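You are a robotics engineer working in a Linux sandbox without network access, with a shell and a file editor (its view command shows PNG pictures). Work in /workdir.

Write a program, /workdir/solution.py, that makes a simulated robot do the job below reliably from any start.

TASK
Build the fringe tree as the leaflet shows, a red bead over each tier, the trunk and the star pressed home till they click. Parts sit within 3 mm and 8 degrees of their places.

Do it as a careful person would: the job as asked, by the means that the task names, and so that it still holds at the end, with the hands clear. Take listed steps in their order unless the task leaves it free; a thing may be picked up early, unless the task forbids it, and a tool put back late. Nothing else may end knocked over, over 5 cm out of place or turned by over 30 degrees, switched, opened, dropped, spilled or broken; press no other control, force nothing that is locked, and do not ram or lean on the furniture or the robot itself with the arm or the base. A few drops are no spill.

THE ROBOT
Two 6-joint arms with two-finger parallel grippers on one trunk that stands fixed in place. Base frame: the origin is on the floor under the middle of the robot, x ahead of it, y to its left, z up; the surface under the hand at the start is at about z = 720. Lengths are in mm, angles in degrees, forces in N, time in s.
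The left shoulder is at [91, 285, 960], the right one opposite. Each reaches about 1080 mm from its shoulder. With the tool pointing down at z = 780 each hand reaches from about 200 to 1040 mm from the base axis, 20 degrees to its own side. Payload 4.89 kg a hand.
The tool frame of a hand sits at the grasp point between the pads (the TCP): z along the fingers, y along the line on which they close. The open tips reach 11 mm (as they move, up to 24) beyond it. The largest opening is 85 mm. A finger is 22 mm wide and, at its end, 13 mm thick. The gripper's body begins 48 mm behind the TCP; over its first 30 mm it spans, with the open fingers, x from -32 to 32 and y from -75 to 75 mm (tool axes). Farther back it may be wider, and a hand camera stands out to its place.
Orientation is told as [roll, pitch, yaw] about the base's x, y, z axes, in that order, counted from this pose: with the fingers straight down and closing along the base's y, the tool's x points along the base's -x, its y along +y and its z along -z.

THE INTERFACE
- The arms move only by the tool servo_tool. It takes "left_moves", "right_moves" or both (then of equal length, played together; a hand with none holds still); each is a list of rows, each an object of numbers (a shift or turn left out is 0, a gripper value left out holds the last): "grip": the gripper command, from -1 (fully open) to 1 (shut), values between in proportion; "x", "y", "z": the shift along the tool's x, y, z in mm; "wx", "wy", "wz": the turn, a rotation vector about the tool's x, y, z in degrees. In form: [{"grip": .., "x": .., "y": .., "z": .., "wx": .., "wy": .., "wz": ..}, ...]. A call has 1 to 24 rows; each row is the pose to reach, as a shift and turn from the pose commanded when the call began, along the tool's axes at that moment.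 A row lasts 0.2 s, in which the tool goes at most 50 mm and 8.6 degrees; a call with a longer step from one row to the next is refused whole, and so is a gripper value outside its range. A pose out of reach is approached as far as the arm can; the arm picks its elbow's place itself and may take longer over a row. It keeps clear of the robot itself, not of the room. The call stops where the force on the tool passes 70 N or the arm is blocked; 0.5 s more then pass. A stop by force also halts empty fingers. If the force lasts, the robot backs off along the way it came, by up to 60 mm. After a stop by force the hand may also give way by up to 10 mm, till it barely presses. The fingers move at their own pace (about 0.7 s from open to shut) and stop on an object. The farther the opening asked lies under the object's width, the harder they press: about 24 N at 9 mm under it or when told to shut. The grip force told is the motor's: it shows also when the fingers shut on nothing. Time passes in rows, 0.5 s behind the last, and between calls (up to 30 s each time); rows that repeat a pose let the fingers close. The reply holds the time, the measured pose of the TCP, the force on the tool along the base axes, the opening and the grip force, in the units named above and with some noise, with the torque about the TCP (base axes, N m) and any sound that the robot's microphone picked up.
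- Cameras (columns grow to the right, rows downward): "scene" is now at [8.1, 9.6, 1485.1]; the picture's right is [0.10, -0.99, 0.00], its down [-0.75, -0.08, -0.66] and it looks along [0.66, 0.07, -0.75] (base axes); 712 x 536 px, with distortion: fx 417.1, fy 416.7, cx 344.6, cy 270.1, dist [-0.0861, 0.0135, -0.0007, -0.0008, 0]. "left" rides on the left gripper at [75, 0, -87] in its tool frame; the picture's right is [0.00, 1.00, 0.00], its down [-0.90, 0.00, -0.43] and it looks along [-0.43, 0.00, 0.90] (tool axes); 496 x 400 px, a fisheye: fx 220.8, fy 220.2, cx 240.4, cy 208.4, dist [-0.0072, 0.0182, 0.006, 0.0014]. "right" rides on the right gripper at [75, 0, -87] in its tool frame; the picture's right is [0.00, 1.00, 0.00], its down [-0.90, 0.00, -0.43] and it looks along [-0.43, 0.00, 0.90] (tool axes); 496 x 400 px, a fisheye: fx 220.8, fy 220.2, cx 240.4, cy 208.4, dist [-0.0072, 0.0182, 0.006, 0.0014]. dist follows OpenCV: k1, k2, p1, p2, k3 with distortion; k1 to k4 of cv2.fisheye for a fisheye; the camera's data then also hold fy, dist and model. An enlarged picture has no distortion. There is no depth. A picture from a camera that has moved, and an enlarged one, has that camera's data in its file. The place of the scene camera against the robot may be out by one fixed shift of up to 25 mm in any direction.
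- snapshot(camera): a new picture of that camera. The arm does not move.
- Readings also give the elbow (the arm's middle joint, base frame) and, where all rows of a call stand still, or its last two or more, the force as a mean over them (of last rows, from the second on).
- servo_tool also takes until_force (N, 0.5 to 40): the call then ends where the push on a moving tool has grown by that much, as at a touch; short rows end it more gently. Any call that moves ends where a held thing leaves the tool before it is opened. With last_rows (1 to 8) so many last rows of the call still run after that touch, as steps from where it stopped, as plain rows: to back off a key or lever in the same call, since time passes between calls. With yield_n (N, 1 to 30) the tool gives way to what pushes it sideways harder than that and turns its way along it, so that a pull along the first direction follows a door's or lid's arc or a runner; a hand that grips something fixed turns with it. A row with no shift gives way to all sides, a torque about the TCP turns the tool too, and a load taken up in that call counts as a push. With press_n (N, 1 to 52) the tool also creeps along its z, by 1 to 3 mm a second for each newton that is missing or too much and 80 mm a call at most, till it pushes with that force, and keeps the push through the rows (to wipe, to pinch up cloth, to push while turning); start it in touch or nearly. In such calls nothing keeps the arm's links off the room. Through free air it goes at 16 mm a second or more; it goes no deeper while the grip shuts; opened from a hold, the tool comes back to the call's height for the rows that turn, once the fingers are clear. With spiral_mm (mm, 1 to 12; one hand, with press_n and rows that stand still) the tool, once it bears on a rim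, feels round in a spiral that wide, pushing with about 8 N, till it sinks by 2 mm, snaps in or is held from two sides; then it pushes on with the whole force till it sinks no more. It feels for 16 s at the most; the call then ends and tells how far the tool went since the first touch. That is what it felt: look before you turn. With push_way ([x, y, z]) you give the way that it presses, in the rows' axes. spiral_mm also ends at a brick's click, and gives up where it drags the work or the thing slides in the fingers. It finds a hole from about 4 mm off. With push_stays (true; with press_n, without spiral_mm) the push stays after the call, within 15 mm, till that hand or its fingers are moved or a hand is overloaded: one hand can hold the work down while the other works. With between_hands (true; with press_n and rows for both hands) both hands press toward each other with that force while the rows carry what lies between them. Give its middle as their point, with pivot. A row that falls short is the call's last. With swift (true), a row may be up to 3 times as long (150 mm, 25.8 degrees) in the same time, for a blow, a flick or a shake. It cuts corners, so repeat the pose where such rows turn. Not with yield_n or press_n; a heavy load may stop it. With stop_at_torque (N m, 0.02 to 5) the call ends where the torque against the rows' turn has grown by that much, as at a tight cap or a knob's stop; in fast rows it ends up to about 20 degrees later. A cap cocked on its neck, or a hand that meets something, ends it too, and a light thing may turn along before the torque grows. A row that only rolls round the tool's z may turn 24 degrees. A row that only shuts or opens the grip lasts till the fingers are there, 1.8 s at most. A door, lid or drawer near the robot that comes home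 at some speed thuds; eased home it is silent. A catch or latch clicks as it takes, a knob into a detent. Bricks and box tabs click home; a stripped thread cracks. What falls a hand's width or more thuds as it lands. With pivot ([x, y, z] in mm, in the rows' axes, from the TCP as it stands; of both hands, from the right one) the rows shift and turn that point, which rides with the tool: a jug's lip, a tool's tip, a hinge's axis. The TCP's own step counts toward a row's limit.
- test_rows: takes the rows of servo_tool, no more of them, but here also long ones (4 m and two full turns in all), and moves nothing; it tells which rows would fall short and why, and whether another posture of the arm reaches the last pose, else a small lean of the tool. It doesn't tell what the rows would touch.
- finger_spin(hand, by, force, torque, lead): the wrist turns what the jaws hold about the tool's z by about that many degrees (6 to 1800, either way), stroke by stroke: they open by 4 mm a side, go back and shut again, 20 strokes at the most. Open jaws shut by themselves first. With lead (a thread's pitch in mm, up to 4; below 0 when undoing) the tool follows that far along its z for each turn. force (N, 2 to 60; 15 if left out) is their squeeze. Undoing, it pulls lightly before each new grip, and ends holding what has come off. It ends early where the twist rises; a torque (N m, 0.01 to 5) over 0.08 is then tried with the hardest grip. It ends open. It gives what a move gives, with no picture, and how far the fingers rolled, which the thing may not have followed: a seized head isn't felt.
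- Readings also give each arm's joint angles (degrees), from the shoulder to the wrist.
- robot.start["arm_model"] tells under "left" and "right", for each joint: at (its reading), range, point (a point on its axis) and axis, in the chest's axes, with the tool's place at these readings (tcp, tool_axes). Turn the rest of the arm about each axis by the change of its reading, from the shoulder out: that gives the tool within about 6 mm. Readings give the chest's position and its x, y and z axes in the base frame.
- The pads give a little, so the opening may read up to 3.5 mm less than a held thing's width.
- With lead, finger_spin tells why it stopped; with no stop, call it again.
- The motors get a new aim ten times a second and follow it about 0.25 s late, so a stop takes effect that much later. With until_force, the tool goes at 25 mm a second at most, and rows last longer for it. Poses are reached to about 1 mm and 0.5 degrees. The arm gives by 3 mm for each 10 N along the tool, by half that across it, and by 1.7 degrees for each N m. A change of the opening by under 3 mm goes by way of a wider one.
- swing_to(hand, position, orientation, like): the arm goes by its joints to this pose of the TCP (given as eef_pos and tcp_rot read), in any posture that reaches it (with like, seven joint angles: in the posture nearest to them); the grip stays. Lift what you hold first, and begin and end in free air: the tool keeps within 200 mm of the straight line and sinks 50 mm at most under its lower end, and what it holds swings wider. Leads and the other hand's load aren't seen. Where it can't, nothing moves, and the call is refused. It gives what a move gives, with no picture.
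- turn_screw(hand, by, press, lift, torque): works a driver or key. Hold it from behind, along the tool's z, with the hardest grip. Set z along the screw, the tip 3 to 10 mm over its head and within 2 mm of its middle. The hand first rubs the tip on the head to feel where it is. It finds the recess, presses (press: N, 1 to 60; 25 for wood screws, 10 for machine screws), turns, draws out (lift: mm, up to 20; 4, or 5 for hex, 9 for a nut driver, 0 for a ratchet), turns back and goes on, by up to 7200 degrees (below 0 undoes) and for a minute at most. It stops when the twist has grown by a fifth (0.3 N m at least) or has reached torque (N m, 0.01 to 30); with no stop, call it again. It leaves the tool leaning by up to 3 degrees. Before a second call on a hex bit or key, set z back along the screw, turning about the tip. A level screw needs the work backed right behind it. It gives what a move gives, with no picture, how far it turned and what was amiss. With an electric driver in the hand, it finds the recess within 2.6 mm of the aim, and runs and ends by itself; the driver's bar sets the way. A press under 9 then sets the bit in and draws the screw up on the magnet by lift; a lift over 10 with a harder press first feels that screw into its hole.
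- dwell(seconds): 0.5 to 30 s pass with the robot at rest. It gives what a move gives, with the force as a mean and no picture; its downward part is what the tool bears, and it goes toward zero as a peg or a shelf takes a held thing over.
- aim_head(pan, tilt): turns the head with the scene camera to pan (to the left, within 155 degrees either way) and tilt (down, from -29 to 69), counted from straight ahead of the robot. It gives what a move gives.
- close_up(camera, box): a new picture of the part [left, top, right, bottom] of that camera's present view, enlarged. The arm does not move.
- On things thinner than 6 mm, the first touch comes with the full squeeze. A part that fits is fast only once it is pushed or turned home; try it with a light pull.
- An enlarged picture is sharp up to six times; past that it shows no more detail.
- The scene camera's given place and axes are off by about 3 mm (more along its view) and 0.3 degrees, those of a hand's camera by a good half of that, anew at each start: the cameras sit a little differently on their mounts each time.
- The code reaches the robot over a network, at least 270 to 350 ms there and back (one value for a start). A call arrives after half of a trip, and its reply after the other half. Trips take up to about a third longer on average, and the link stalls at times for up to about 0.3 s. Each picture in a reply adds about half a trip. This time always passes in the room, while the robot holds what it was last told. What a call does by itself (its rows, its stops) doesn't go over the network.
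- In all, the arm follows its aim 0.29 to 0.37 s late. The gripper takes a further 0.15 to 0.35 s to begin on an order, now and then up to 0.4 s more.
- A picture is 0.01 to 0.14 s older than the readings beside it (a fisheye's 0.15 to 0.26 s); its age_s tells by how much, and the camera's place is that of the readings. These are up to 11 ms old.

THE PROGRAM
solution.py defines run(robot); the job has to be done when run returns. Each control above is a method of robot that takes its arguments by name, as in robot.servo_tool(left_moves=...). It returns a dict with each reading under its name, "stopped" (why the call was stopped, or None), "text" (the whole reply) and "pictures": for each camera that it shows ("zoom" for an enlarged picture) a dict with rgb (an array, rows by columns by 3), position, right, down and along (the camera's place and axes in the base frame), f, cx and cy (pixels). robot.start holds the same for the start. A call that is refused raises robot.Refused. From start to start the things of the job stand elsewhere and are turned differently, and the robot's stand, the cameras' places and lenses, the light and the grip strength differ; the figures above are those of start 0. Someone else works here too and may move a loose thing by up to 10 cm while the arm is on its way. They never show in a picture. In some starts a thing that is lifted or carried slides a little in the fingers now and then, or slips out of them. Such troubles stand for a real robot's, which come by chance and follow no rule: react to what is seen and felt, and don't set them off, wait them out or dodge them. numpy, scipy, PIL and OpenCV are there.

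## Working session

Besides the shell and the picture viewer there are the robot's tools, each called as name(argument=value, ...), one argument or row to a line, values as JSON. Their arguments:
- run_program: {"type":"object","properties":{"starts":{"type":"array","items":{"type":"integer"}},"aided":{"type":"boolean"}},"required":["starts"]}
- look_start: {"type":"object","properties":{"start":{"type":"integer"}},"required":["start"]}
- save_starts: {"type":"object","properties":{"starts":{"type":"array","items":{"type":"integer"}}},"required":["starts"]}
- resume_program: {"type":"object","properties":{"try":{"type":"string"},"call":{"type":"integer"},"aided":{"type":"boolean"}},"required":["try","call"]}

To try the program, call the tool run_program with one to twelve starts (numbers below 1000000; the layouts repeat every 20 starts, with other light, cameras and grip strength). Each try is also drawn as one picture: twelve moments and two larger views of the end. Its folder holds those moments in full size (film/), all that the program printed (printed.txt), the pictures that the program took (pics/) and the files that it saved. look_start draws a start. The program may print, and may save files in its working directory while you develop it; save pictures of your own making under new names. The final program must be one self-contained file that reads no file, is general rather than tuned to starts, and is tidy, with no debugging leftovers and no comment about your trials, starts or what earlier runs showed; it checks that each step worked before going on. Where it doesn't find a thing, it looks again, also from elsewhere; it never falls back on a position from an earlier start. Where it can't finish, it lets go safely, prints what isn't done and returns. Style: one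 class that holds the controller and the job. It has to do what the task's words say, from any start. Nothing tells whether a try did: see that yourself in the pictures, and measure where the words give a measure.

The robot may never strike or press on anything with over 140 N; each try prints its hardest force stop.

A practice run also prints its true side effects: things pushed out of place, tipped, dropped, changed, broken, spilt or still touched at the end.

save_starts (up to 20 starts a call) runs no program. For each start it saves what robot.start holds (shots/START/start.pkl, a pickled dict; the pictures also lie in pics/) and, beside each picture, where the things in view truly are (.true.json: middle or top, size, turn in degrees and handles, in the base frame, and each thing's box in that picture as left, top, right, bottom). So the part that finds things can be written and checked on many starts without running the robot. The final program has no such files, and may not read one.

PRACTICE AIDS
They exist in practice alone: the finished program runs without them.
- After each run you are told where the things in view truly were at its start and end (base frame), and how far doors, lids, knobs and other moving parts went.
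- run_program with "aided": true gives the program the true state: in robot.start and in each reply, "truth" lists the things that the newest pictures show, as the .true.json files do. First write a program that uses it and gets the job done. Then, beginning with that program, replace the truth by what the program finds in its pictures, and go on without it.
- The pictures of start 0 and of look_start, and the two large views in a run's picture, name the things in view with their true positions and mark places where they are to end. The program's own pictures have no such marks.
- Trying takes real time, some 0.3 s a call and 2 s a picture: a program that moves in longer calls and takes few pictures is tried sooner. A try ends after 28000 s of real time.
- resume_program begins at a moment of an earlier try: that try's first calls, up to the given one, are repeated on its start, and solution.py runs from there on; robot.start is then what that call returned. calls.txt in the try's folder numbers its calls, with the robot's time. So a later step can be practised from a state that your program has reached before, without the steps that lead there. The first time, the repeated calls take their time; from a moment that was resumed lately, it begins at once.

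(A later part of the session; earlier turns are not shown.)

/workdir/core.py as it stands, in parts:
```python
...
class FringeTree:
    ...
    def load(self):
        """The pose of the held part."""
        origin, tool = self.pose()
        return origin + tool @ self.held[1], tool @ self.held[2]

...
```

```bash
cd /workdir && sed -n 830,1200p core.py; cat dev.py
```

```text
        for view, place in readings:
            ray = place - view['place']
            weight = (np.eye(3) - .8 * np.outer(unit(ray), unit(ray))) / .15
            turning = np.radians(np.cross(view['axes'], ray)).T
            rows.append(weight @ np.column_stack([np.eye(3), -view['axes'].T, -turning, ray]))
            values.append(weight @ (place - stand))
        rows, values = np.vstack(rows), np.concatenate(values)
        solution = np.linalg.lstsq(rows, values, rcond=None)[0]
        if np.abs(rows @ solution - values).max() > 8:
            raise RuntimeError('the views of the %s camera disagree on the stand' % hand)
        self.mount_error[hand] += solution[3:9]
        self.stand = stand + solution[:3]
        self.table = self.stand[2] - STAND_TOP

    def sight_stand(self, view, guess):
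        """Measures the stand's disc in all three directions."""
        place, _, share = self.fit(view, SHAPES['stand'], guess, LEVEL, (50, 50, 40, .01, .01, .01), 45)
        if share < .6:
            raise RuntimeError('the %s camera does not find the stand' % view['camera'])
        return place

    def prepare(self):
        """Maps the table and brings all three cameras into agreement on where the stand is."""
        for hand in HANDS:
            self.hand = hand
            self.park()
        self.call('aim_head', pan=(0, 12, -12)[self.attempts % 3], tilt=49)
        self.stand, self.things, self.holder = None, [], []
        self.survey()
        if self.stand is None:
            raise RuntimeError('no stand is to be seen')
        before = self.sight_stand(self.zoom('scene', self.stand, 100), self.stand)
        for hand in HANDS:
            self.calibrate(hand)
        self.park()
        after = self.sight_stand(self.zoom('scene', before, 100), before)
        if np.linalg.norm((after - before)[:2]) > 4:
            raise RuntimeError('the stand moved while it was measured')
        self.mount_error['scene'][:3] += self.stand - after
        self.things, self.calibrated, self.attempts = [], True, 0

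    # ------------------------------------------------------------------ picking up

    @staticmethod
    def grasp_pose(name, place, axes):
        """The tool's pose that sets the lower corner of the pads at its place on a part."""
        width, x, z = GRASPS[name]
        tool = axes @ leaning(0)
        return place + axes @ [x, 0, z] - tool @ [-11, 0, fingertip(width)], tool

    def hover_pose(self, name, place, axes):
        """Where the hand stops to look at a part before it goes for it."""
        origin, tool = self.grasp_pose(name, place, axes)
        back, rise = (70, 90) if name == 'trunk' else (25, 110)
        return origin - axes[:, 0] * [back, back, 0] + UP * rise, tool

    @staticmethod
    def alike_poses(thing):
        """The poses in which a part looks the same, each of which offers another grasp."""
        name, place, axes = thing['name'], thing['place'], thing['axes']
        if name == 'fallen bead':
            return [(place, axes), (place + axes[:, 2] * BEAD, axes @ turned([180, 0, 0]))]
        spacing = 360 if name.startswith('fallen') else 180 if name == 'star' else 10
        return [(place, axes @ turned(UP * spin)) for spin in range(0, 360, spacing)]

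    def plan_pick(self, things):
        """Chooses a part, an arm and the side from which it comes; by preference not one that has failed."""
        options = []
        for thing, hand in itertools.product(things, HANDS):
            for pose in self.alike_poses(thing):
                place, tool = self.grasp_pose(thing['name'], *pose)
                hover = self.hover_pose(thing['name'], *pose)
                ease = min(self.skeleton(hand, place, tool)[1], self.skeleton(hand, *hover)[1])
                if ease <= 0:
                    continue
                gap = min(self.clearance(hand, place, tool, thing), self.clearance(hand, *hover, thing) - 15)
                across = HANDS[hand] * (self.stand[1] - place[1])
                winding = abs(self.winding(hand, place, tool) - self.winding(hand, *self.pose(hand)))
                score = min(gap, 28) + 15 * ease - .04 * winding - .04 * max(across, 0)
                score -= sum(10 + 20 * (tool[:, 1] @ other[:, 1] > .7) for spot, other in self.grasps_tried
                             if np.linalg.norm(spot - place) < 35)
                if gap > 2:
                    options.append((score, thing, hand, pose))
        if not options:
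            raise RuntimeError('no arm can get at the %s' % things[0]['name'])
        return max(options, key=lambda option: option[0])[1:]

    def locate(self, thing, reach):
        """Measures a loose part with the hand camera; returns the tool's pose that grasps it."""
        name = thing['name']
        size, centre = self.framing(name)
        view = self.zoom(self.hand, thing['place'] + thing['axes'][:, 2] * centre, size + reach)
        if self.measure(view, thing, reach, (FOOT, 138) if name == 'trunk' else (-999, 999)) < .55:
            raise RuntimeError('the %s is not where it was' % name)
        return self.grasp_pose(name, thing['place'], thing['axes'])

    @staticmethod
    def framing(name):
        """The half size of what a hand camera should take in of a part, and the height of its middle."""
        if name in TIERS:
            return TIERS[name][0] * .8, 0
        if name == 'fallen trunk':
            return 70, 70
        return {'bead': (14, 7), 'star': (32, 35), 'trunk': (35, 80)}[kind(name)]

    def pick(self, name):
        self.search(name)
        thing, hand, (thing['place'], thing['axes']) = self.plan_pick(self.loose(name))
        name, width = thing['name'], GRASPS[thing['name']][0]
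        self.grasps_tried.append(self.grasp_pose(name, thing['place'], thing['axes']))
        self.use(hand)
        self.travel(*self.hover_pose(name, thing['place'], thing['axes']), opening=width + 18)
        self.things = [other for other in self.things if other is not thing]
        place, tool = self.locate(thing, 30)
        short = UP * 15 - thing['axes'][:, 0] * 35 if name == 'trunk' else UP * (45 if name == 'star' else 22)
        self.move(place + short, tool)
        place, tool = self.locate(thing, 6)
        if self.move(place, tool, 20, until_force=5) and np.linalg.norm(self.pose()[0] - place) > 3:
            raise RuntimeError('the fingers met something on their way to the %s' % name)
        self.settle(place, tool, 1)
        self.set_opening(SHUT)
        if not width - 4.5 < self.opening() < width + 2.5:
            raise RuntimeError('the fingers missed the %s' % name)
        origin, tool = self.pose()
        self.source = (thing['place'], thing['axes'])
        self.hold(name, thing['place'] + tool[:, 1] * ((origin - thing['place']) @ tool[:, 1]), thing['axes'])
        rise = {'trunk': FOOT + 6, 'star': 16}.get(name, 0)
        if rise:
            self.move(origin + UP * rise, tool, 25)

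    def put_back(self):
        """Sets the held part down where it was taken from."""
        place, axes = self.source
        self.travel(*self.carrying(place + UP * 35, axes))
        self.lower(place - UP * 3, axes, 15, 4)
        self.let_go()

    def hold(self, name, place, axes):
        origin, tool = self.pose()
        self.held = (name, tool.T @ (place - origin), tool.T @ axes)

    def load(self):
        """The pose of the held part."""
        origin, tool = self.pose()
        return origin + tool @ self.held[1], tool @ self.held[2]

    def carrying(self, place, axes):
        """The tool's pose that gives the held part a pose."""
        tool = axes @ self.held[2].T
        return place - tool @ self.held[1], tool

    def inspect(self, view):
        """Measures how the part lies in the fingers."""
        name = self.held[0]
        slack = (4, .5, 1.5 if name in ('bead', *TIERS) else 3, 8 if name == 'fallen bead' else .5, 5, .01)
        place, axes, share = self.fit(view, SHAPES[name], *self.load(), slack, 7, (-999, SHOULDER))
        if share < .35:
            raise RuntimeError('the %s is not seen in the fingers' % name)
        self.hold(name, place, axes)

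    # ------------------------------------------------------------------ building

    def plan_approach(self, top, seat, back):
        """The level axes in which the held part comes to the tree: at ease, clear and with little turning.

        The trunk and the star come from the side, where the scene camera sees how they are held.
        """
        hand, options = self.hand, []
        eye = self.lenses['scene']['position']
        for azimuth in range(0, 360, 10):
            axes = turned(UP * azimuth)
            poses = [self.carrying(place, axes) for place in (top - axes[:, 0] * back, top, seat)]
            ease = min(self.skeleton(hand, *pose)[1] for pose in poses)
            if ease > 0:
                gap = min(self.clearance(hand, *poses[0]), self.clearance(hand, *poses[2], target=True) + 12)
                score = min(gap, 20) + 20 * ease
                score -= .02 * abs(self.winding(hand, *poses[0]) - self.winding(hand, *self.pose()))
                if kind(self.held[0]) in ('trunk', 'star'):
                    arm, sight = self.skeleton(hand, *poses[1])[0][len(HAND_BODY):], unit(top - eye)
                    hidden = np.linalg.norm(np.cross(arm[:, :3] - eye, sight), axis=1).min() < 95
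                    score -= 40 * abs(axes[:2, 0] @ unit(sight[:2])) + 40 * hidden
                options.append((score, azimuth))
        if not options:
            raise RuntimeError('the %s arm cannot reach the tree' % hand)
        return turned(UP * max(options)[1])

    def on_trunk(self, height):
        return self.stand + UP * (height - FOOT)

    def find_tip(self):
        """Measures the top of the trunk with the hand camera."""
        view = self.zoom(self.hand, self.on_trunk(TRUNK - 15), 40)
        foot, _, share = self.fit(view, treetop(self.done, TRUNK - 75), self.on_trunk(0), LEVEL,
                                  (30, 30, .01, .01, .01, .01), 12, (TRUNK - 74, TRUNK))
        if share < .45:
            raise RuntimeError('the top of the trunk is not where it was')
        self.stand = foot + UP * FOOT

    def side_view(self, point, half, shape, place):
        """An enlarged scene picture, shifted so that it shows a piece of the tree where that was measured."""
        view = self.zoom('scene', point, half)
        found, _, share = self.fit(view, shape, place, LEVEL, (20, 20, .1, .01, .01, .01), 6)
        if share < .3:
            raise RuntimeError('the scene camera does not see the tree')
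        return dict(view, place=view['place'] + place - found)

    def lower(self, place, axes, speed, force):
        """Lowers the held part till it meets a force; returns how far short of the place it is."""
        self.move(*self.carrying(place, axes), speed, until_force=force)
        return self.load()[0][2] - place[2]

    def work_down(self, height, axes, speed, force):
        """Lowers the held part along the trunk, feeling round where it catches; tells whether it got down."""
        name, place, frame = self.held
        for angle in (None, None, 0, 180, 90, 270, 45, 225, 135, 315):
            if angle is not None:
                self.held = (name, place + self.pose()[1].T @ turned(UP * angle) @ [1.2, 0, 0], frame)
                self.move(*self.carrying(np.r_[self.stand[:2], self.load()[0][2] + 2.5], axes), 20)
            if self.lower(self.on_trunk(height), axes, speed, force) < 3.5:
                return True
        return False

    def press(self, force, **options):
        """Presses the held part straight down."""
        way = self.pose()[1].T @ -UP
        self.play([self.pose()] * 8, press_n=force, push_way=[float(value) for value in way], **options)

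    def let_go(self):
        name = self.held[0]
        self.held = None
        self.set_opening(GRASPS[name][0] + 16)
        place, tool = self.pose()
        self.move(place - tool[:, 2] * 70, speed=100)

    def push_home(self, mouth, depth, axes):
        """Leads the held part into or onto its mate and presses it till it clicks."""
        name = self.held[0]
        self.move(*self.carrying(mouth + UP * 3, axes), 30)
        self.settle(*self.carrying(mouth + UP * 3, axes))
        self.clicked = False
        if self.lower(mouth - UP * 6, axes, 8, 5) > 3:
            self.press(8, spiral_mm=4)
        if not self.clicked and self.load()[0][2] < mouth[2] - 3:
            self.lower(mouth - UP * (depth + 2), axes, 10, 7)
            for force in (12, 20, 30):
                if not self.clicked:
                    self.press(force)
        if not self.clicked:
            self.move(*self.carrying(mouth + UP * 20, axes), 25)
            raise RuntimeError('the %s did not click home' % name)
        self.press(10)

    def plant_trunk(self):
        axes = self.plan_approach(self.stand + UP * 25, self.on_trunk(0), 60)
        self.travel(*self.carrying(self.stand + UP * 25 - axes[:, 0] * 60, axes))
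        view = self.zoom(self.hand, self.stand, 85)
        stand, _, share = self.fit(view, SHAPES['stand'], self.stand, LEVEL, (40, 40, .01, .01, .01, .01), 25)
        if share < .4:
            raise RuntimeError('the stand is not where it was')
        self.stand = stand
        self.move(*self.carrying(stand + UP * 20, axes), 80)
        self.inspect(self.side_view(stand + UP * 85, 125, SHAPES['stand'], stand))
        self.push_home(stand, FOOT, axes)

    def thread(self):
        """Leads a tier or a bead down the trunk till it rests on the stack."""
        name = self.held[0]
        radius, skirt = (TIERS[name][0], TIERS[name][1] - HUB) if name in TIERS else (20, 0)
        seat, overhang = stack_top(self.done), max(-GRASPS[name][2], 0)
        over, back = TRUNK + skirt + 18, 60 + radius * .75
        axes = self.plan_approach(self.on_trunk(over), self.on_trunk(seat), back)
        self.travel(*self.carrying(self.on_trunk(over) - axes[:, 0] * back, axes))
        size, centre = self.framing(name)
        self.inspect(self.zoom(self.hand, self.load()[0] + UP * centre, size + 8))
        self.find_tip()
        way = [self.pose()] + [self.carrying(self.on_trunk(height), axes) for height in (over, TRUNK + 4)]
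        self.play(self.line(*way[:2], 100) + self.line(*way[1:], 60) + way[-1:])
        self.settle(*way[-1])
        seated = (self.lower(self.on_trunk(SHOULDER + 3), axes, 12, 4) < 4
                  and self.work_down(SHOULDER - 6, axes, 8, 6)
                  and self.work_down(seat + overhang + 5, axes, 25, 8)
                  and .5 < self.lower(self.on_trunk(seat - 5), axes, 7, 4) < 10 + overhang)
        if not seated:
            self.move(*self.carrying(self.on_trunk(over), axes), 25)
            raise RuntimeError('the %s did not reach its seat' % name)

    def crown(self):
        axes = self.plan_approach(self.on_trunk(TRUNK + 18), self.on_trunk(SHOULDER), 85)
        self.travel(*self.carrying(self.on_trunk(TRUNK + 18) - axes[:, 0] * 85, axes))
        self.find_tip()
        self.move(*self.carrying(self.on_trunk(TRUNK + 18), axes), 80)
        self.inspect(self.side_view(self.on_trunk(TRUNK + 25), 60, treetop(self.done), self.on_trunk(0)))
        self.push_home(self.on_trunk(TRUNK), TRUNK - SHOULDER, axes)

    def sits(self, name):
        """Whether a part that has left the fingers is on its seat all the same."""
        if name in ('trunk', 'star'):
            return self.clicked
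        shape = treetop(self.done + [name])
        view = self.side_view(self.on_trunk(140), 80, shape, self.on_trunk(0))
        return self.fit(view, shape[2:], self.on_trunk(0), LEVEL, (1, 1, 1, .01, .01, .01), 2)[2] > .45

    def tick_off(self, name):
        self.done.append(name)
        self.attempts, self.grasps_tried, self.clicked = 0, [], False

    def step_back(self):
        """Opens fingers that have shut without their part, and parks the arm."""
        if not self.held and self.state[self.hand + '_finger_force'] > 5:
            self.set_opening(self.opening() + 25)
        self.park()

    def mount(self, name):
        """One attempt at the next part, from whatever state the last one left."""
        self.step_back()
        self.find_tree()
        if self.attempts and not self.held and self.sits(name):
            self.tick_off(name)
            return
        self.survey()
        if self.held and self.attempts % 3 == 0:
            self.put_back()
            self.survey()
        if not self.held:
            self.pick(name)
        {'trunk': self.plant_trunk, 'star': self.crown}.get(name, self.thread)()
        self.tick_off(name)
        self.let_go()

    def attempt(self, step, *arguments):
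        try:
            step(*arguments)
        except (RuntimeError, self.robot.Refused) as trouble:
            print(trouble)
            self.attempts += 1

    def build(self):
        while not self.calibrated and self.attempts < ATTEMPTS:
            self.attempt(self.prepare)
        while self.done != ORDER and self.attempts < ATTEMPTS:
            self.attempt(self.mount, ORDER[len(self.done)])
        for release in (self.put_back, self.let_go):
            if self.held:
                self.attempt(release)
        self.attempt(self.step_back)
        if self.done != ORDER:
            print('not mounted:', ', '.join(ORDER[len(self.done):]))


def run(robot):
    FringeTree(robot).build()


# ---------------------------------------------------------------- development wrapper
import pickle, sys, traceback, re, random, time as _time
_log = open('log.txt', 'w', buffering=1)
_NM = {'spacer bead': 'bead', 'tree trunk': 'trunk', 'wooden star': 'star', 'tree stand': 'stand'}
DROPS = {}


def _r(v, n=1):
    return np.round(np.asarray(v, float), n).tolist()


def _centre(name, p, ax):
    z = HUB - TIERS[name][1] / 2 if name in TIERS else {'bead': 7.5, 'trunk': 106, 'star': 29.5, 'stand': -23}[kind(name)]
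    return p + ax[:, 2] * z


class Dev(FringeTree):
    count = 0
    nfit = 0
    nzoom = -1
    depth = 0
    dropped = ()

    def log(self, *a):
        print('%4d %6.1f' % (self.count, self.state.get('time', 0)), ' ' * self.depth, *a, file=_log)

    def call(self, control, **arguments):
        self.count += 1
        reply = super().call(control, **arguments)
        h = self.hand
        extra = [l for l in reply['text'].split('\n') if not re.match(r'(time|left|right|chest|head|truth)', l) and l.strip()]
        opts = {k: v for k, v in arguments.items() if not k.endswith('_moves') and k != 'push_way'}
        n = len(arguments.get(h + '_moves', []))
        if control == 'servo_tool':
            self.log('  servo', h[0], n, opts or '', _r(self.state[h + '_eef_pos']), 'F', _r(self.state[h + '_ft_force']),
                     'w', self.state[h + '_gripper_width'], self.state[h + '_finger_force'], re.sub(r'stopped in row (\d+) \(\w+ hand\): the force on the tool changed.*', r'TOUCH \1', '|'.join(extra))[:400])
        elif control not in ('close_up', 'snapshot'):
            self.log('  ', control, opts, '|'.join(extra)[:400])
        return reply

    def travel(self, place, axes, opening=None):
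        if DROPS and self.held and len(self.done) not in self.dropped:
            self.dropped += (len(self.done),)
            rnd = random.Random(int(self.robot.start['right_eef_pos'][0] * 10) * 100 + len(self.done))
            if rnd.random() < DROPS.get(kind(self.held[0]), 0):
                rows = self.rows_for(self.route(place, axes, 130)[:14])
                k = rnd.randint(1, max(1, min(7, len(rows) - 1)))
                rows[min(k, len(rows) - 1)]['grip'] = 1 - (GRASPS[self.held[0]][0] + 25) / 42.5
                self.held = None
                self.call('servo_tool', **{self.hand + '_moves': rows})
                raise RuntimeError('DROP')
        return super().travel(place, axes, opening)

    def zoom(self, camera, *a):
        view = super().zoom(camera, *a)
        self.nzoom += 1
        return dict(view, index=self.nzoom)

    def fit(self, view, shape, place, axes, *a):
        p, ax, share = super().fit(view, shape, place, axes, *a)
        self.nfit += 1
        msg = ''
        truth = self.state.get('truth')
        f = sys._getframe(1)
        caller = f.f_code.co_name
        name = f.f_locals['name'] if caller in ('measure', 'inspect') else 'stand' if shape is SHAPES['stand'] else 'trunk'
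        if caller == 'measure':
            caller = f.f_back.f_code.co_name
        t = err = None
        if truth:
            truth = truth['things'] if isinstance(truth, dict) else truth
            c = [t for t in truth if _NM.get(t['name'], t['name'].replace(' fringe', '')) == name.replace('fallen ', '')]
            if c:
                t = min(c, key=lambda t: np.linalg.norm(t['centre'] - _centre(name, p, ax)))
                err = _centre(name, p, ax) - t['centre']
                msg = 'ERR %s tilt %.0f/%s' % (_r(err), tilt_of(ax), t['tilt'])
        if caller != 'recognise':
            self.log('FIT', self.nfit, caller, name, _r(p), 'moved', _r(axes.T @ (p - place)), 'turn', _r(turn_of(axes.T @ ax)), 'share %.2f' % share, msg)
        else:
            self.tried.append((share, self.nfit, name, msg))
        with open('fits.pkl', 'ab') as f:
            pickle.dump(dict(view={k: v for k, v in view.items() if k not in ('rgb', 'tones', 'unlike')}, grey=self.grey[view['camera']], n=self.nfit, call=self.count,
                             caller=caller, name=name, shape=shape if shape is not SHAPES.get(name) else None, args=(place, axes, *a), out=(p, ax, share), truth=t, err=err, table=self.table), f)
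        return p, ax, share

    def recognise(self, view, pixel, names):
        self.tried = []
        t0 = _time.process_time()
        out = super().recognise(view, pixel, names)
        best = {}
        for x in sorted(self.tried):
            best[x[2]] = x
        self.log('REC', kind(names[0]), view['camera'], _r(self.ground(view, [pixel], self.table + 15)[0][:2], 0), '->', out and out['name'], '%.1fs' % (_time.process_time() - t0),
                 '; '.join('%.2f #%d %s %s' % (*x[:3], x[3] * (i == 0)) for i, x in enumerate(sorted(best.values())[::-1][:2])))
        return out


def _trace(name):
    inner = getattr(FringeTree, name)

    def method(self, *a, **k):
        self.log(name, *[x for x in a if isinstance(x, (str, int, float))])
        self.depth += 1
        try:
            out = inner(self, *a, **k)
        except Exception as e:
            if name in ('mount', 'prepare'):
                self.log('!!', name, *a, repr(e))
            raise
        finally:
            self.depth -= 1
        if name == 'survey':
            self.log('things', ' '.join('%s%s' % (t['name'].replace(' tier', ''), tuple(int(x) for x in t['place'][:2])) for t in self.things), 'stand', None if self.stand is None else _r(self.stand))
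        if name in ('calibrate', 'prepare'):
            self.log('mount', {c: _r(e, 2) for c, e in self.mount_error.items()}, 'stand', _r(self.stand, 2))
        if name == 'plan_pick':
            self.log('->', out[0]['name'], _r(out[0]['place']), out[1], 'az %.0f' % azimuth_of(self.grasp_pose(out[0]['name'], *out[2])[1]))
        if name in ('inspect', 'pick') and self.held:
            self.log('held', _r(self.held[1]), 'tilt %.1f' % tilt_of(self.load()[1]))
        if name in ('lower', 'sits'):
            self.log('->', out if not isinstance(out, float) else round(out, 2), 'load', _r(self.load()[0]) if self.held else None)
        return out
    setattr(Dev, name, method)


for _n in ('prepare mount survey calibrate plan_pick pick inspect lower push_home let_go put_back sits').split():
    _trace(_n)


def run(robot):
    job = Dev(robot)
    try:
        job.build()
    except Exception:
        job.log(traceback.format_exc())
        print(traceback.format_exc()[-300:])
    job.log('END', len(job.done), _time.process_time())
```

```bash
cd /workdir && ls; ls runs | tail -30; cat t_survey.py; cat lg.sh; cat fits.py; cat ed.py; nproc
```

```text
an.py
base.py
core.py
core_v1.py
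dev.py
drop.py
ed.py
exp.py
fits.py
lg.sh
mont.py
pics
runs
seg.py
shots
solution.py
start0
stats.py
t2.py
t3.py
t4.py
t5.py
t6.py
t_survey.py
tr.py
011_start3
012_start0
012_start1
012_start2
012_start4
012_start5
013_start1
013_start10
013_start11
013_start12
013_start13
013_start14
013_start15
013_start5
013_start6
013_start7
013_start8
013_start9
014_start16
014_start17
014_start18
014_start19
014_start28
014_start3
015_start12
015_start16
015_start19
015_start3
015_start5
015_start8
import pickle,glob,json,time,sys
from core import *
from PIL import Image
class Fake:
    def __init__(s,n): s.start=pickle.load(open(f'shots/{n%20}/start.pkl','rb'))
NM={'spacer bead':'bead','tree trunk':'trunk','wooden star':'star','tree stand':'stand'}
def nm(t): return NM.get(t['name'],t['name'].replace(' fringe',''))
def anchors(j,v,T):
    tb=j.bare_table(v); out=[]
    for sort in PATCHES:
        P=j.patches(v,tb,sort); TT=[t for t in T if nm(t) in SHAPES and kind(nm(t))==sort]; s=''
        hit=set()
        for p in P:
            d=[np.linalg.norm(j.ground(v,[p],t['centre'][2] if sort!='trunk' else j.table+35)[0][:2]-t['centre'][:2]) for t in TT]
            lim={'stand':80,'tier':35,'bead':12,'star':20,'trunk':90}[sort]
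            if d and min(d)<lim: s+='+' if np.argmin(d) not in hit else '='; hit.add(np.argmin(d))
            else: s+='.'
        out.append('%s %s%s'%(sort,s,' MISS%d'%(len(TT)-len(hit)) if len(hit)<len(TT) else ''))
        if sort!='trunk':
            for t in TT:
                c=np.array(t['centre'],float)
                if sort=='stand': j.stand=np.r_[c[:2],j.table+46]
                else: j.things.append(dict(name=nm(t),place=c-UP*{'bead':7.5,'star':29}.get(sort,-10),axes=LEVEL))
    return ' | '.join(out)
if __name__=='__main__':
    from an import load
    for d in sorted(glob.glob('runs/013*')):
        n=int(d.split('start')[1]); j=FringeTree(Fake(n))
        from fits import records
        R=records(d); r=[r for r in R if r['caller']=='side_view'][0]; j.grey['scene']=r['grey']
        pic=load(sorted(glob.glob(d+'/pics/*_scene.png'))[2][:-4]); j.mount_error['scene'][:3]=r['view']['place']-r['view']['position']
        T=json.load(open(f'shots/{n}/pics/000_scene.true.json')); T=T['things'] if isinstance(T,dict) else T
        print(n,anchors(j,j.prepared(pic,'scene'),T))
    for n in (3,16,17,18,19,28):
        o=pickle.load(open(f'runs/014_start{n}/out.pkl','rb'))
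        for k,v in enumerate([o['scene']]+o['hand']):
            j=FringeTree(Fake(n)); j.table=o['table']; cam='scene' if k==0 else 'left' if k<3 else 'right'
            v['tones']=(j.tones(v)-o['grey'][cam]).astype('f4'); print(n,cam,anchors(j,v,o['truth']))
#!/bin/bash
# lg.sh dir from to
sed -E 's/(left|right) joints allow a turn about the tool.s z of: \[[^]]*\]\|?//g' $1/log.txt | grep -v '^ *File\|\^\^\|~~~' | awk -v a=${2:-0} -v b=${3:-99999} '($1+0>=a && $1+0<=b)' | cut -c1-${W:-300}
import pickle,glob,cv2,sys,numpy as np
from PIL import Image
from core import *
J=FringeTree.__new__(FringeTree)
def records(d):
    out=[]; zs=sorted(glob.glob(d+'/pics/*_zoom.png'))
    try: f=open(d+'/fits.pkl','rb')
    except FileNotFoundError: return out
    while True:
        try: r=pickle.load(f)
        except EOFError: break
        r['dir']=d; r['file']=zs[r['view']['index']] if r['view']['index']<len(zs) else None; out.append(r)
    return out
def view(r):
    v=dict(r['view']); v['rgb']=np.array(Image.open(r['file']).convert('RGB')); v['tones']=(J.tones(v)-r['grey']).astype('f4'); v['unlike']={}; return v
def draw(r,out=None,w=400):
    v=view(r); p,ax,share=out or r['out']; a=r['args']; span=a[4] if len(a)>4 else (-999,999)
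    im=v['rgb'].copy(); pts=J.outline(v,r.get('shape') or SHAPES[r['name']],p,ax,span)[0]
    for u in (J.project(v,p+pts@ax.T) if len(pts) else []): cv2.circle(im,tuple(int(round(x*4)) for x in u),3,(0,255,255),-1,cv2.LINE_AA,2)
    im=cv2.resize(im,(w,w*im.shape[0]//im.shape[1]),interpolation=cv2.INTER_AREA)
    cv2.putText(im,'%s #%d %s %.2f'%(r['dir'].split('/')[-1].replace('start',''),r['n'],r['name'],share),(4,14),0,.45,(255,0,255),1,cv2.LINE_AA)
    o=np.zeros((w,w,3),'u1'); o[:im.shape[0]]=im[:w]; return o
def sheet(ims,cols=4,out='/tmp/a.png'):
    ims=list(ims); ims+= [ims[0]*0]*(-len(ims)%cols)
    Image.fromarray(np.vstack([np.hstack(ims[i:i+cols]) for i in range(0,len(ims),cols)])).save(out)
if __name__=='__main__':
    ims=[]
    for a in sys.argv[1:]:
        d,ns=a.split(':'); R={r['n']:r for r in records('runs/'+d.replace('_','_start'))}
        ims+=[draw(R[int(n)]) for n in ns.split(',')]
    sheet(ims,min(4,len(ims)))
class Ed:
    def __init__(s,f='core.py'): s.f=f; s.s=open(f).read()
    def sub(s,a,b):
        assert s.s.count(a)==1,(s.s.count(a),a)
        s.s=s.s.replace(a,b)
    def between(s,a,b,new):
        i=s.s.index(a); j=s.s.index(b,i) if b else len(s.s)
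        s.s=s.s[:i]+new+s.s[j:]
    def save(s): open(s.f,'w').write(s.s)
2
```

```bash
cd /workdir && for d in runs/015_*; do echo == $d; grep -E '!!|END|mount [a-z]' $d/log.txt | cut -c1-140 | awk '{$1=$1};1' | tail -14; done; ls shots/3 shots/3/pics; cat shots/3/pics/*scene*.true.json | head -c 1500
```

```text
== runs/015_start12
63 104.4 !! mount trunk RuntimeError('DROP')
63 104.4 mount trunk
67 109.5 !! mount trunk RuntimeError('no arm can get at the fallen trunk')
67 109.5 mount trunk
69 109.5 !! mount trunk RuntimeError('no arm can get at the fallen trunk')
69 109.5 mount trunk
71 109.5 !! mount trunk RuntimeError('no arm can get at the fallen trunk')
71 109.5 mount trunk
73 109.5 !! mount trunk RuntimeError('no arm can get at the fallen trunk')
73 109.5 mount trunk
75 109.5 !! mount trunk RuntimeError('no arm can get at the fallen trunk')
75 109.5 mount trunk
77 109.5 !! mount trunk RuntimeError('no arm can get at the fallen trunk')
77 109.5 END 0 30.282405828
== runs/015_start16
60 106.6 !! mount trunk RuntimeError('DROP')
60 106.6 mount trunk
64 111.2 !! mount trunk RuntimeError('no arm can get at the fallen trunk')
64 111.2 mount trunk
66 111.2 !! mount trunk RuntimeError('no arm can get at the fallen trunk')
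66 111.2 mount trunk
68 111.2 !! mount trunk RuntimeError('no arm can get at the fallen trunk')
68 111.2 mount trunk
70 111.2 !! mount trunk RuntimeError('no arm can get at the fallen trunk')
70 111.2 mount trunk
72 111.2 !! mount trunk RuntimeError('no arm can get at the fallen trunk')
72 111.2 mount trunk
74 111.2 !! mount trunk RuntimeError('no arm can get at the fallen trunk')
74 111.2 END 0 27.177618382
== runs/015_start19
60 99.9 !! mount trunk RuntimeError('DROP')
60 99.9 mount trunk
64 104.7 !! mount trunk RuntimeError('no arm can get at the fallen trunk')
64 104.7 mount trunk
66 104.7 !! mount trunk RuntimeError('no arm can get at the fallen trunk')
66 104.7 mount trunk
68 104.7 !! mount trunk RuntimeError('no arm can get at the fallen trunk')
68 104.7 mount trunk
70 104.7 !! mount trunk RuntimeError('no arm can get at the fallen trunk')
70 104.7 mount trunk
72 104.7 !! mount trunk RuntimeError('no arm can get at the fallen trunk')
72 104.7 mount trunk
74 104.7 !! mount trunk RuntimeError('no arm can get at the fallen trunk')
74 104.7 END 0 27.889453189
== runs/015_start3
330 692.6 !! mount small tier RuntimeError('no arm can get at the small tier')
330 692.6 mount small tier
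334 692.6 !! mount small tier RuntimeError('no arm can get at the small tier')
334 692.6 mount small tier
338 692.6 !! mount small tier RuntimeError('no arm can get at the small tier')
338 692.6 mount small tier
342 692.6 !! mount small tier RuntimeError('no arm can get at the small tier')
342 692.6 mount small tier
346 692.6 !! mount small tier RuntimeError('no arm can get at the small tier')
346 692.6 mount small tier
350 692.6 !! mount small tier RuntimeError('no arm can get at the small tier')
350 692.6 mount small tier
354 692.6 !! mount small tier RuntimeError('no arm can get at the small tier')
354 692.6 END 7 112.821841927
== runs/015_start5
55 106.3 !! mount trunk RuntimeError('the fallen trunk is not where it was')
55 106.3 mount trunk
70 146.1 !! mount trunk RuntimeError('DROP')
70 146.1 mount trunk
77 150.6 !! mount trunk RuntimeError('no arm can get at the fallen trunk')
77 150.6 mount trunk
79 150.6 !! mount trunk RuntimeError('no arm can get at the fallen trunk')
79 150.6 mount trunk
81 150.6 !! mount trunk RuntimeError('no arm can get at the fallen trunk')
81 150.6 mount trunk
83 150.6 !! mount trunk RuntimeError('no arm can get at the fallen trunk')
83 150.6 mount trunk
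85 150.6 !! mount trunk RuntimeError('no arm can get at the fallen trunk')
85 150.6 END 0 76.471770435
== runs/015_start8
280 579.2 !! mount bead RuntimeError('the fallen bead is not where it was')
280 579.2 mount bead
289 598.5 !! mount bead RuntimeError('the fallen bead is not where it was')
289 598.5 mount bead
299 619.0 !! mount bead RuntimeError('the fallen bead is not where it was')
299 619.0 mount bead
308 638.0 !! mount bead RuntimeError('the fallen bead is not where it was')
308 638.0 mount bead
318 657.9 !! mount bead RuntimeError('the fallen bead is not where it was')
318 657.9 mount bead
327 677.0 !! mount bead RuntimeError('the fallen bead is not where it was')
327 677.0 mount bead
337 697.1 !! mount bead RuntimeError('the fallen bead is not where it was')
338 703.8 END 6 100.487023112
shots/3:
pics
start.pkl

shots/3/pics:
000_left.json
000_left.png
000_left.true.json
000_right.json
000_right.png
000_right.true.json
000_scene.json
000_scene.png
000_scene.true.json
{"time_s": 0.0, "things": [{"name": "tree stand", "centre": [666.0, -56.0, 743.0], "size": [125.0, 125.0, 46.0], "yaw": -85.0, "tilt": 0, "foot_top_z": [720.0, 766.0], "box": [327, 255, 370, 293]}, {"name": "largest fringe tier", "centre": [710.0, -232.0, 744.0], "size": [134.0, 134.0, 48.0], "yaw": -92.0, "tilt": 0, "foot_top_z": [720.0, 768.0], "box": [383, 251, 425, 282]}, {"name": "spacer bead", "centre": [534.0, 291.0, 727.0], "size": [21.0, 21.0, 15.0], "yaw": -116.0, "tilt": 0, "foot_top_z": [720.0, 735.0], "box": [220, 316, 228, 324]}, {"name": "large fringe tier", "centre": [763.0, 179.0, 742.0], "size": [116.0, 116.0, 44.0], "yaw": 67.0, "tilt": 0, "foot_top_z": [720.0, 764.0], "box": [255, 247, 290, 272]}, {"name": "spacer bead", "centre": [588.0, 225.0, 727.0], "size": [21.0, 21.0, 15.0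], "yaw": 60.0, "tilt": 0, "foot_top_z": [720.0, 735.0], "box": [247, 300, 254, 307]}, {"name": "medium fringe tier", "centre": [497.0, -151.0, 740.0], "size": [98.0, 98.0, 40.0], "yaw": -164.0, "tilt": 0, "foot_top_z": [720.0, 760.0], "box": [370, 311, 405, 341]}, {"name": "spacer bead", "centre": [625.0, 371.0, 727.0], "size": [21.0, 21.0, 15.0], "yaw": 70.0, "tilt": 0, "foot_top_z": [720.0, 735.0], "box": [198, 291, 206, 298]}, {"name": "small fringe tier", "centre": [829.0, -88.0, 738.0], "size": [79.0, 79.0, 36.0], "yaw": 143.0, "tilt": 0, "foot_top_z": [720.0, 756.0], "box": [344, 232, 367, 250]}, {"name": "spacer bead", "centre": [757.0, 67.0, 727.0], "size": [21.0, 21.0, 15.
```

```bash
cd /workdir && python - <<'E'
import json
for n in range(20):
    T=json.load(open(f'shots/{n}/pics/000_scene.true.json'))['things']
    print(n,' '.join('%s(%d,%d)'%(t['name'].replace(' fringe tier','').replace('spacer bead','b').replace('tree ','').replace('wooden ',''),*t['centre'][:2]) for t in T if 'ring' not in t['name'].replace('fringe','') ))
E
W=220 ./lg.sh runs/015_start3 322 334
```

```text
0 stand(543,151) largest(713,34) b(562,281) large(723,221) b(437,297) medium(453,-21) b(753,436) small(635,418) b(524,406) smallest(401,-136) b(513,351) trunk(826,-186) star(754,-221) blue cord arch(665,621) green cord arch(665,665) orange cord arch(665,709)
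1 stand(582,-63) largest(865,-71) b(522,124) large(618,139) b(465,69) medium(336,-102) b(500,301) small(682,301) b(483,200) smallest(473,-219) b(462,135) trunk(656,-308) star(576,-298) trunk holder(616,-303) leaflet(879,260) blue cord arch(615,521)
2 stand(533,101) largest(787,-120) b(769,-16) large(719,140) b(743,397) medium(613,-143) b(658,-40) small(668,298) b(471,223) smallest(425,-246) b(553,371) trunk(666,-330) star(600,-376) trunk holder(633,-353) leaflet(929,260) blue cord arch(665,521)
3 stand(666,-56) largest(710,-232) b(534,291) large(763,179) b(588,225) medium(497,-151) b(625,371) small(829,-88) b(757,67) smallest(482,-382) b(450,-53) trunk(791,-383) star(714,-364) trunk holder(752,-373) blue cord arch(715,471) leaflet(979,210)
4 stand(525,-56) largest(720,-182) b(412,75) large(622,115) b(685,-19) medium(560,-202) b(371,-239) small(627,298) b(467,256) smallest(365,-34) b(357,106) trunk(642,-337) star(562,-329) trunk holder(602,-333) leaflet(831,202) blue cord arch(565,471)
5 stand(563,-60) largest(753,-125) b(510,407) large(690,165) b(582,218) medium(498,-342) b(585,72) small(742,336) b(671,35) smallest(626,-426) b(593,370) trunk(709,-276) star(637,-311) trunk holder(673,-293) leaflet(929,260)
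6 stand(528,10) largest(721,-14) b(487,277) large(626,214) b(437,292) medium(480,-153) b(464,127) small(547,397) b(420,413) smallest(674,-138) b(344,62) trunk(718,-288) star(652,-243) trunk holder(685,-266) leaflet(829,310) blue cord arch(565,571)
7 stand(604,-30) largest(850,-139) b(702,313) large(643,185) b(753,271) medium(570,-190) b(465,-10) small(698,402) b(481,114) smallest(505,-323) b(522,163) trunk(763,-342) star(685,-325) trunk holder(724,-334)
8 stand(597,72) largest(863,-69) b(596,-169) large(610,234) b(709,199) medium(583,-84) b(476,71) small(712,398) b(495,19) smallest(799,-373) b(444,254) trunk(680,-262) star(604,-238) trunk holder(642,-250) leaflet(916,256) blue cord arch(665,571)
9 stand(525,100) largest(713,13) b(339,302) large(621,256) b(306,201) medium(454,-51) b(370,106) small(380,437) b(434,302) smallest(283,-131) b(467,216) trunk(589,-222) star(517,-187) leaflet(829,360) trunk holder(553,-205) blue cord arch(565,621)
10 stand(356,246) largest(791,-4) b(505,91) large(679,172) b(547,117) medium(509,-53) b(637,-8) small(580,446) b(555,296) smallest(697,-148) b(528,249) trunk(615,-295) star(546,-254) leaflet(865,324) blue cord arch(615,571) trunk holder(581,-274)
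11 stand(564,130) largest(808,-100) b(748,55) large(735,218) b(770,375) medium(509,-162) b(553,273) small(645,388) b(370,210) smallest(582,-316) b(631,3) trunk(810,-265) star(737,-298) blue cord arch(665,571) green cord arch(665,615) leaflet(929,310)
12 stand(598,110) largest(581,-105) b(732,150) large(376,375) b(457,129) medium(303,-125) b(449,-56) small(631,353) b(520,337) smallest(891,-133) b(478,180) trunk(631,-243) star(552,-255) leaflet(867,348) trunk holder(592,-249) blue cord arch(615,621)
13 stand(667,61) largest(856,-10) b(431,175) large(710,247) b(511,27) medium(557,-113) b(554,211) small(682,437) b(473,326) smallest(678,-123) b(762,458) trunk(758,-243) star(678,-241) blue cord arch(665,621) trunk holder(718,-242) green cord arch(665,665)
14 stand(458,91) largest(676,-177) b(410,-127) large(690,170) b(509,-34) medium(628,6) b(527,312) small(609,343) b(457,239) smallest(447,-388) b(458,310) trunk(739,-356) star(661,-337) trunk holder(700,-347) leaflet(881,263) blue cord arch(615,521)
15 stand(656,86) largest(857,-8) b(506,111) large(681,269) b(459,106) medium(454,-28) b(670,412) small(570,420) b(479,152) smallest(752,-170) b(441,252) trunk(586,-230) star(518,-188) trunk holder(552,-209)
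16 stand(534,22) largest(782,-67) b(356,-94) large(360,397) b(651,84) medium(329,23) b(606,433) small(560,286) b(320,246) smallest(373,-255) b(368,184) trunk(688,-276) star(616,-240) trunk holder(652,-258) leaflet(825,347) blue cord arch(565,571)
17 stand(590,101) largest(766,-41) b(446,333) large(563,266) b(430,106) medium(556,-80) b(452,-56) small(695,427) b(346,434) smallest(384,-228) b(728,267) trunk(698,-247) star(626,-281) trunk holder(662,-264)
18 stand(437,95) largest(420,-277) b(583,180) large(569,292) b(684,181) medium(791,21) b(427,212) small(353,410) b(571,59) smallest(592,-240) b(472,433) trunk(614,-87) star(545,-128) leaflet(819,425) trunk holder(579,-107) blue cord arch(565,621)
19 stand(381,103) largest(723,-108) b(491,10) large(597,170) b(390,267) medium(458,-107) b(655,352) small(302,307) b(482,219) smallest(438,-333) b(477,380) trunk(615,-276) star(546,-317) leaflet(829,260) blue cord arch(565,521) trunk holder(580,-297)
 322  676.4      servo l 14 {'until_force': 8} [658.6, -62.8, 903.3] F [0.0, 0.4, -0.3] w 20.6 26.6 
 322  676.4   -> -0.04 load [666.1, -54.2, 877.8]
 322  676.4   lower 7 4
 323  678.6      servo l 9 {'until_force': 4} [658.2, -63.7, 898.3] F [1.2, 1.2, 0.5] w 20.6 27.0 TOUCH 7
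 323  678.6   -> 4.98 load [665.7, -55.1, 872.8]
 323  678.6   let_go
 324  680.3      servo l 1  [658.2, -63.7, 898.3] F [0.6, -0.4, 0.0] w 37.1 0.1 
 325  682.4      servo l 5  [624.6, -104.7, 947.2] F [1.2, -0.6, -0.5] w 37.1 0.1 
 325  682.4  mount small tier
 326  687.9     servo l 19  [607.8, 224.9, 1124.5] F [-0.4, -0.3, -0.7] w 37.1 0.0 
 327  692.6     servo l 18  [600.2, 572.4, 1201.0] F [0.5, 0.5, -0.3] w 37.1 0.0 
 328  692.6   FIT 313 find_tree trunk [666.2, -54.4, 742.9] moved [0.6, 0.5, -0.0] turn [-0.0, -0.0, 0.0] share 0.68 ERR [1.2, -0.4, 0.9] tilt 0/0
 328  692.6   survey
 330  692.6    REC star scene [747.0, -365.0] -> None 3.0s 0.34 #318 star ERR [1.8, -1.0, -2.6] tilt 0/16; 0.22 #321 fallen star 
 330  692.6   things smallest(479, -385) small(831, -88) fallen bead(528, 41) fallen bead(706, 108) stand [665.6, -54.9, 766.9]
 330  692.6   pick small tier
 330  692.6    plan_pick
 330  692.6   !! mount small tier RuntimeError('no arm can get at the small tier')
 330  692.6  mount small tier
 331  692.6   FIT 324 find_tree trunk [666.2, -54.4, 742.9] moved [0.6, 0.5, -0.0] turn [-0.0, -0.0, 0.0] share 0.67 ERR [1.2, -0.4, 0.9] tilt 0/0
 331  692.6   sits small tier
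 332  692.6    FIT 325 side_view trunk [666.2, -54.4, 742.9] moved [0.6, 0.5, -0.0] turn [-0.0, 0.0, 0.0] share 0.46 ERR [1.2, -0.4, 0.9] tilt 0/0
 332  692.6    FIT 326 sits trunk [665.9, -57.0, 743.5] moved [0.4, -2.1, 0.6] turn [0.0, 0.0, -0.0] share 0.09 ERR [0.9, -3.0, 1.5] tilt 0/0
 332  692.6   -> False load None
 332  692.6   survey
 334  692.6    REC star scene [747.0, -365.0] -> None 2.7s 0.33 #331 star ERR [1.8, -1.0, -2.6] tilt 0/16; 0.22 #332 fallen star 
 334  692.6   things smallest(479, -385) small(831, -88) fallen bead(528, 41) fallen bead(706, 108) stand [665.6, -54.9, 766.9]
 334  692.6   pick small tier
 334  692.6    plan_pick
 334  692.6   !! mount small tier RuntimeError('no arm can get at the small tier')
 334  692.6  mount small tier
```

```bash
cd /workdir && ls runs/015_start3 runs/015_start3/film; ls runs/015_start3/pics/*scene.png | tail -3
```

```text
runs/015_start3:
calls.txt
film
film.png
fits.pkl
log.txt
pics
printed.txt
solution.py

runs/015_start3/film:
00_0s.png
01_54s.png
02_90s.png
03_150s.png
04_228s.png
05_324s.png
06_421s.png
07_521s.png
08_595s.png
09_694s.png
10_713s.png
11_734s.png
runs/015_start3/pics/386_scene.png
runs/015_start3/pics/390_scene.png
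runs/015_start3/pics/394_scene.png
```

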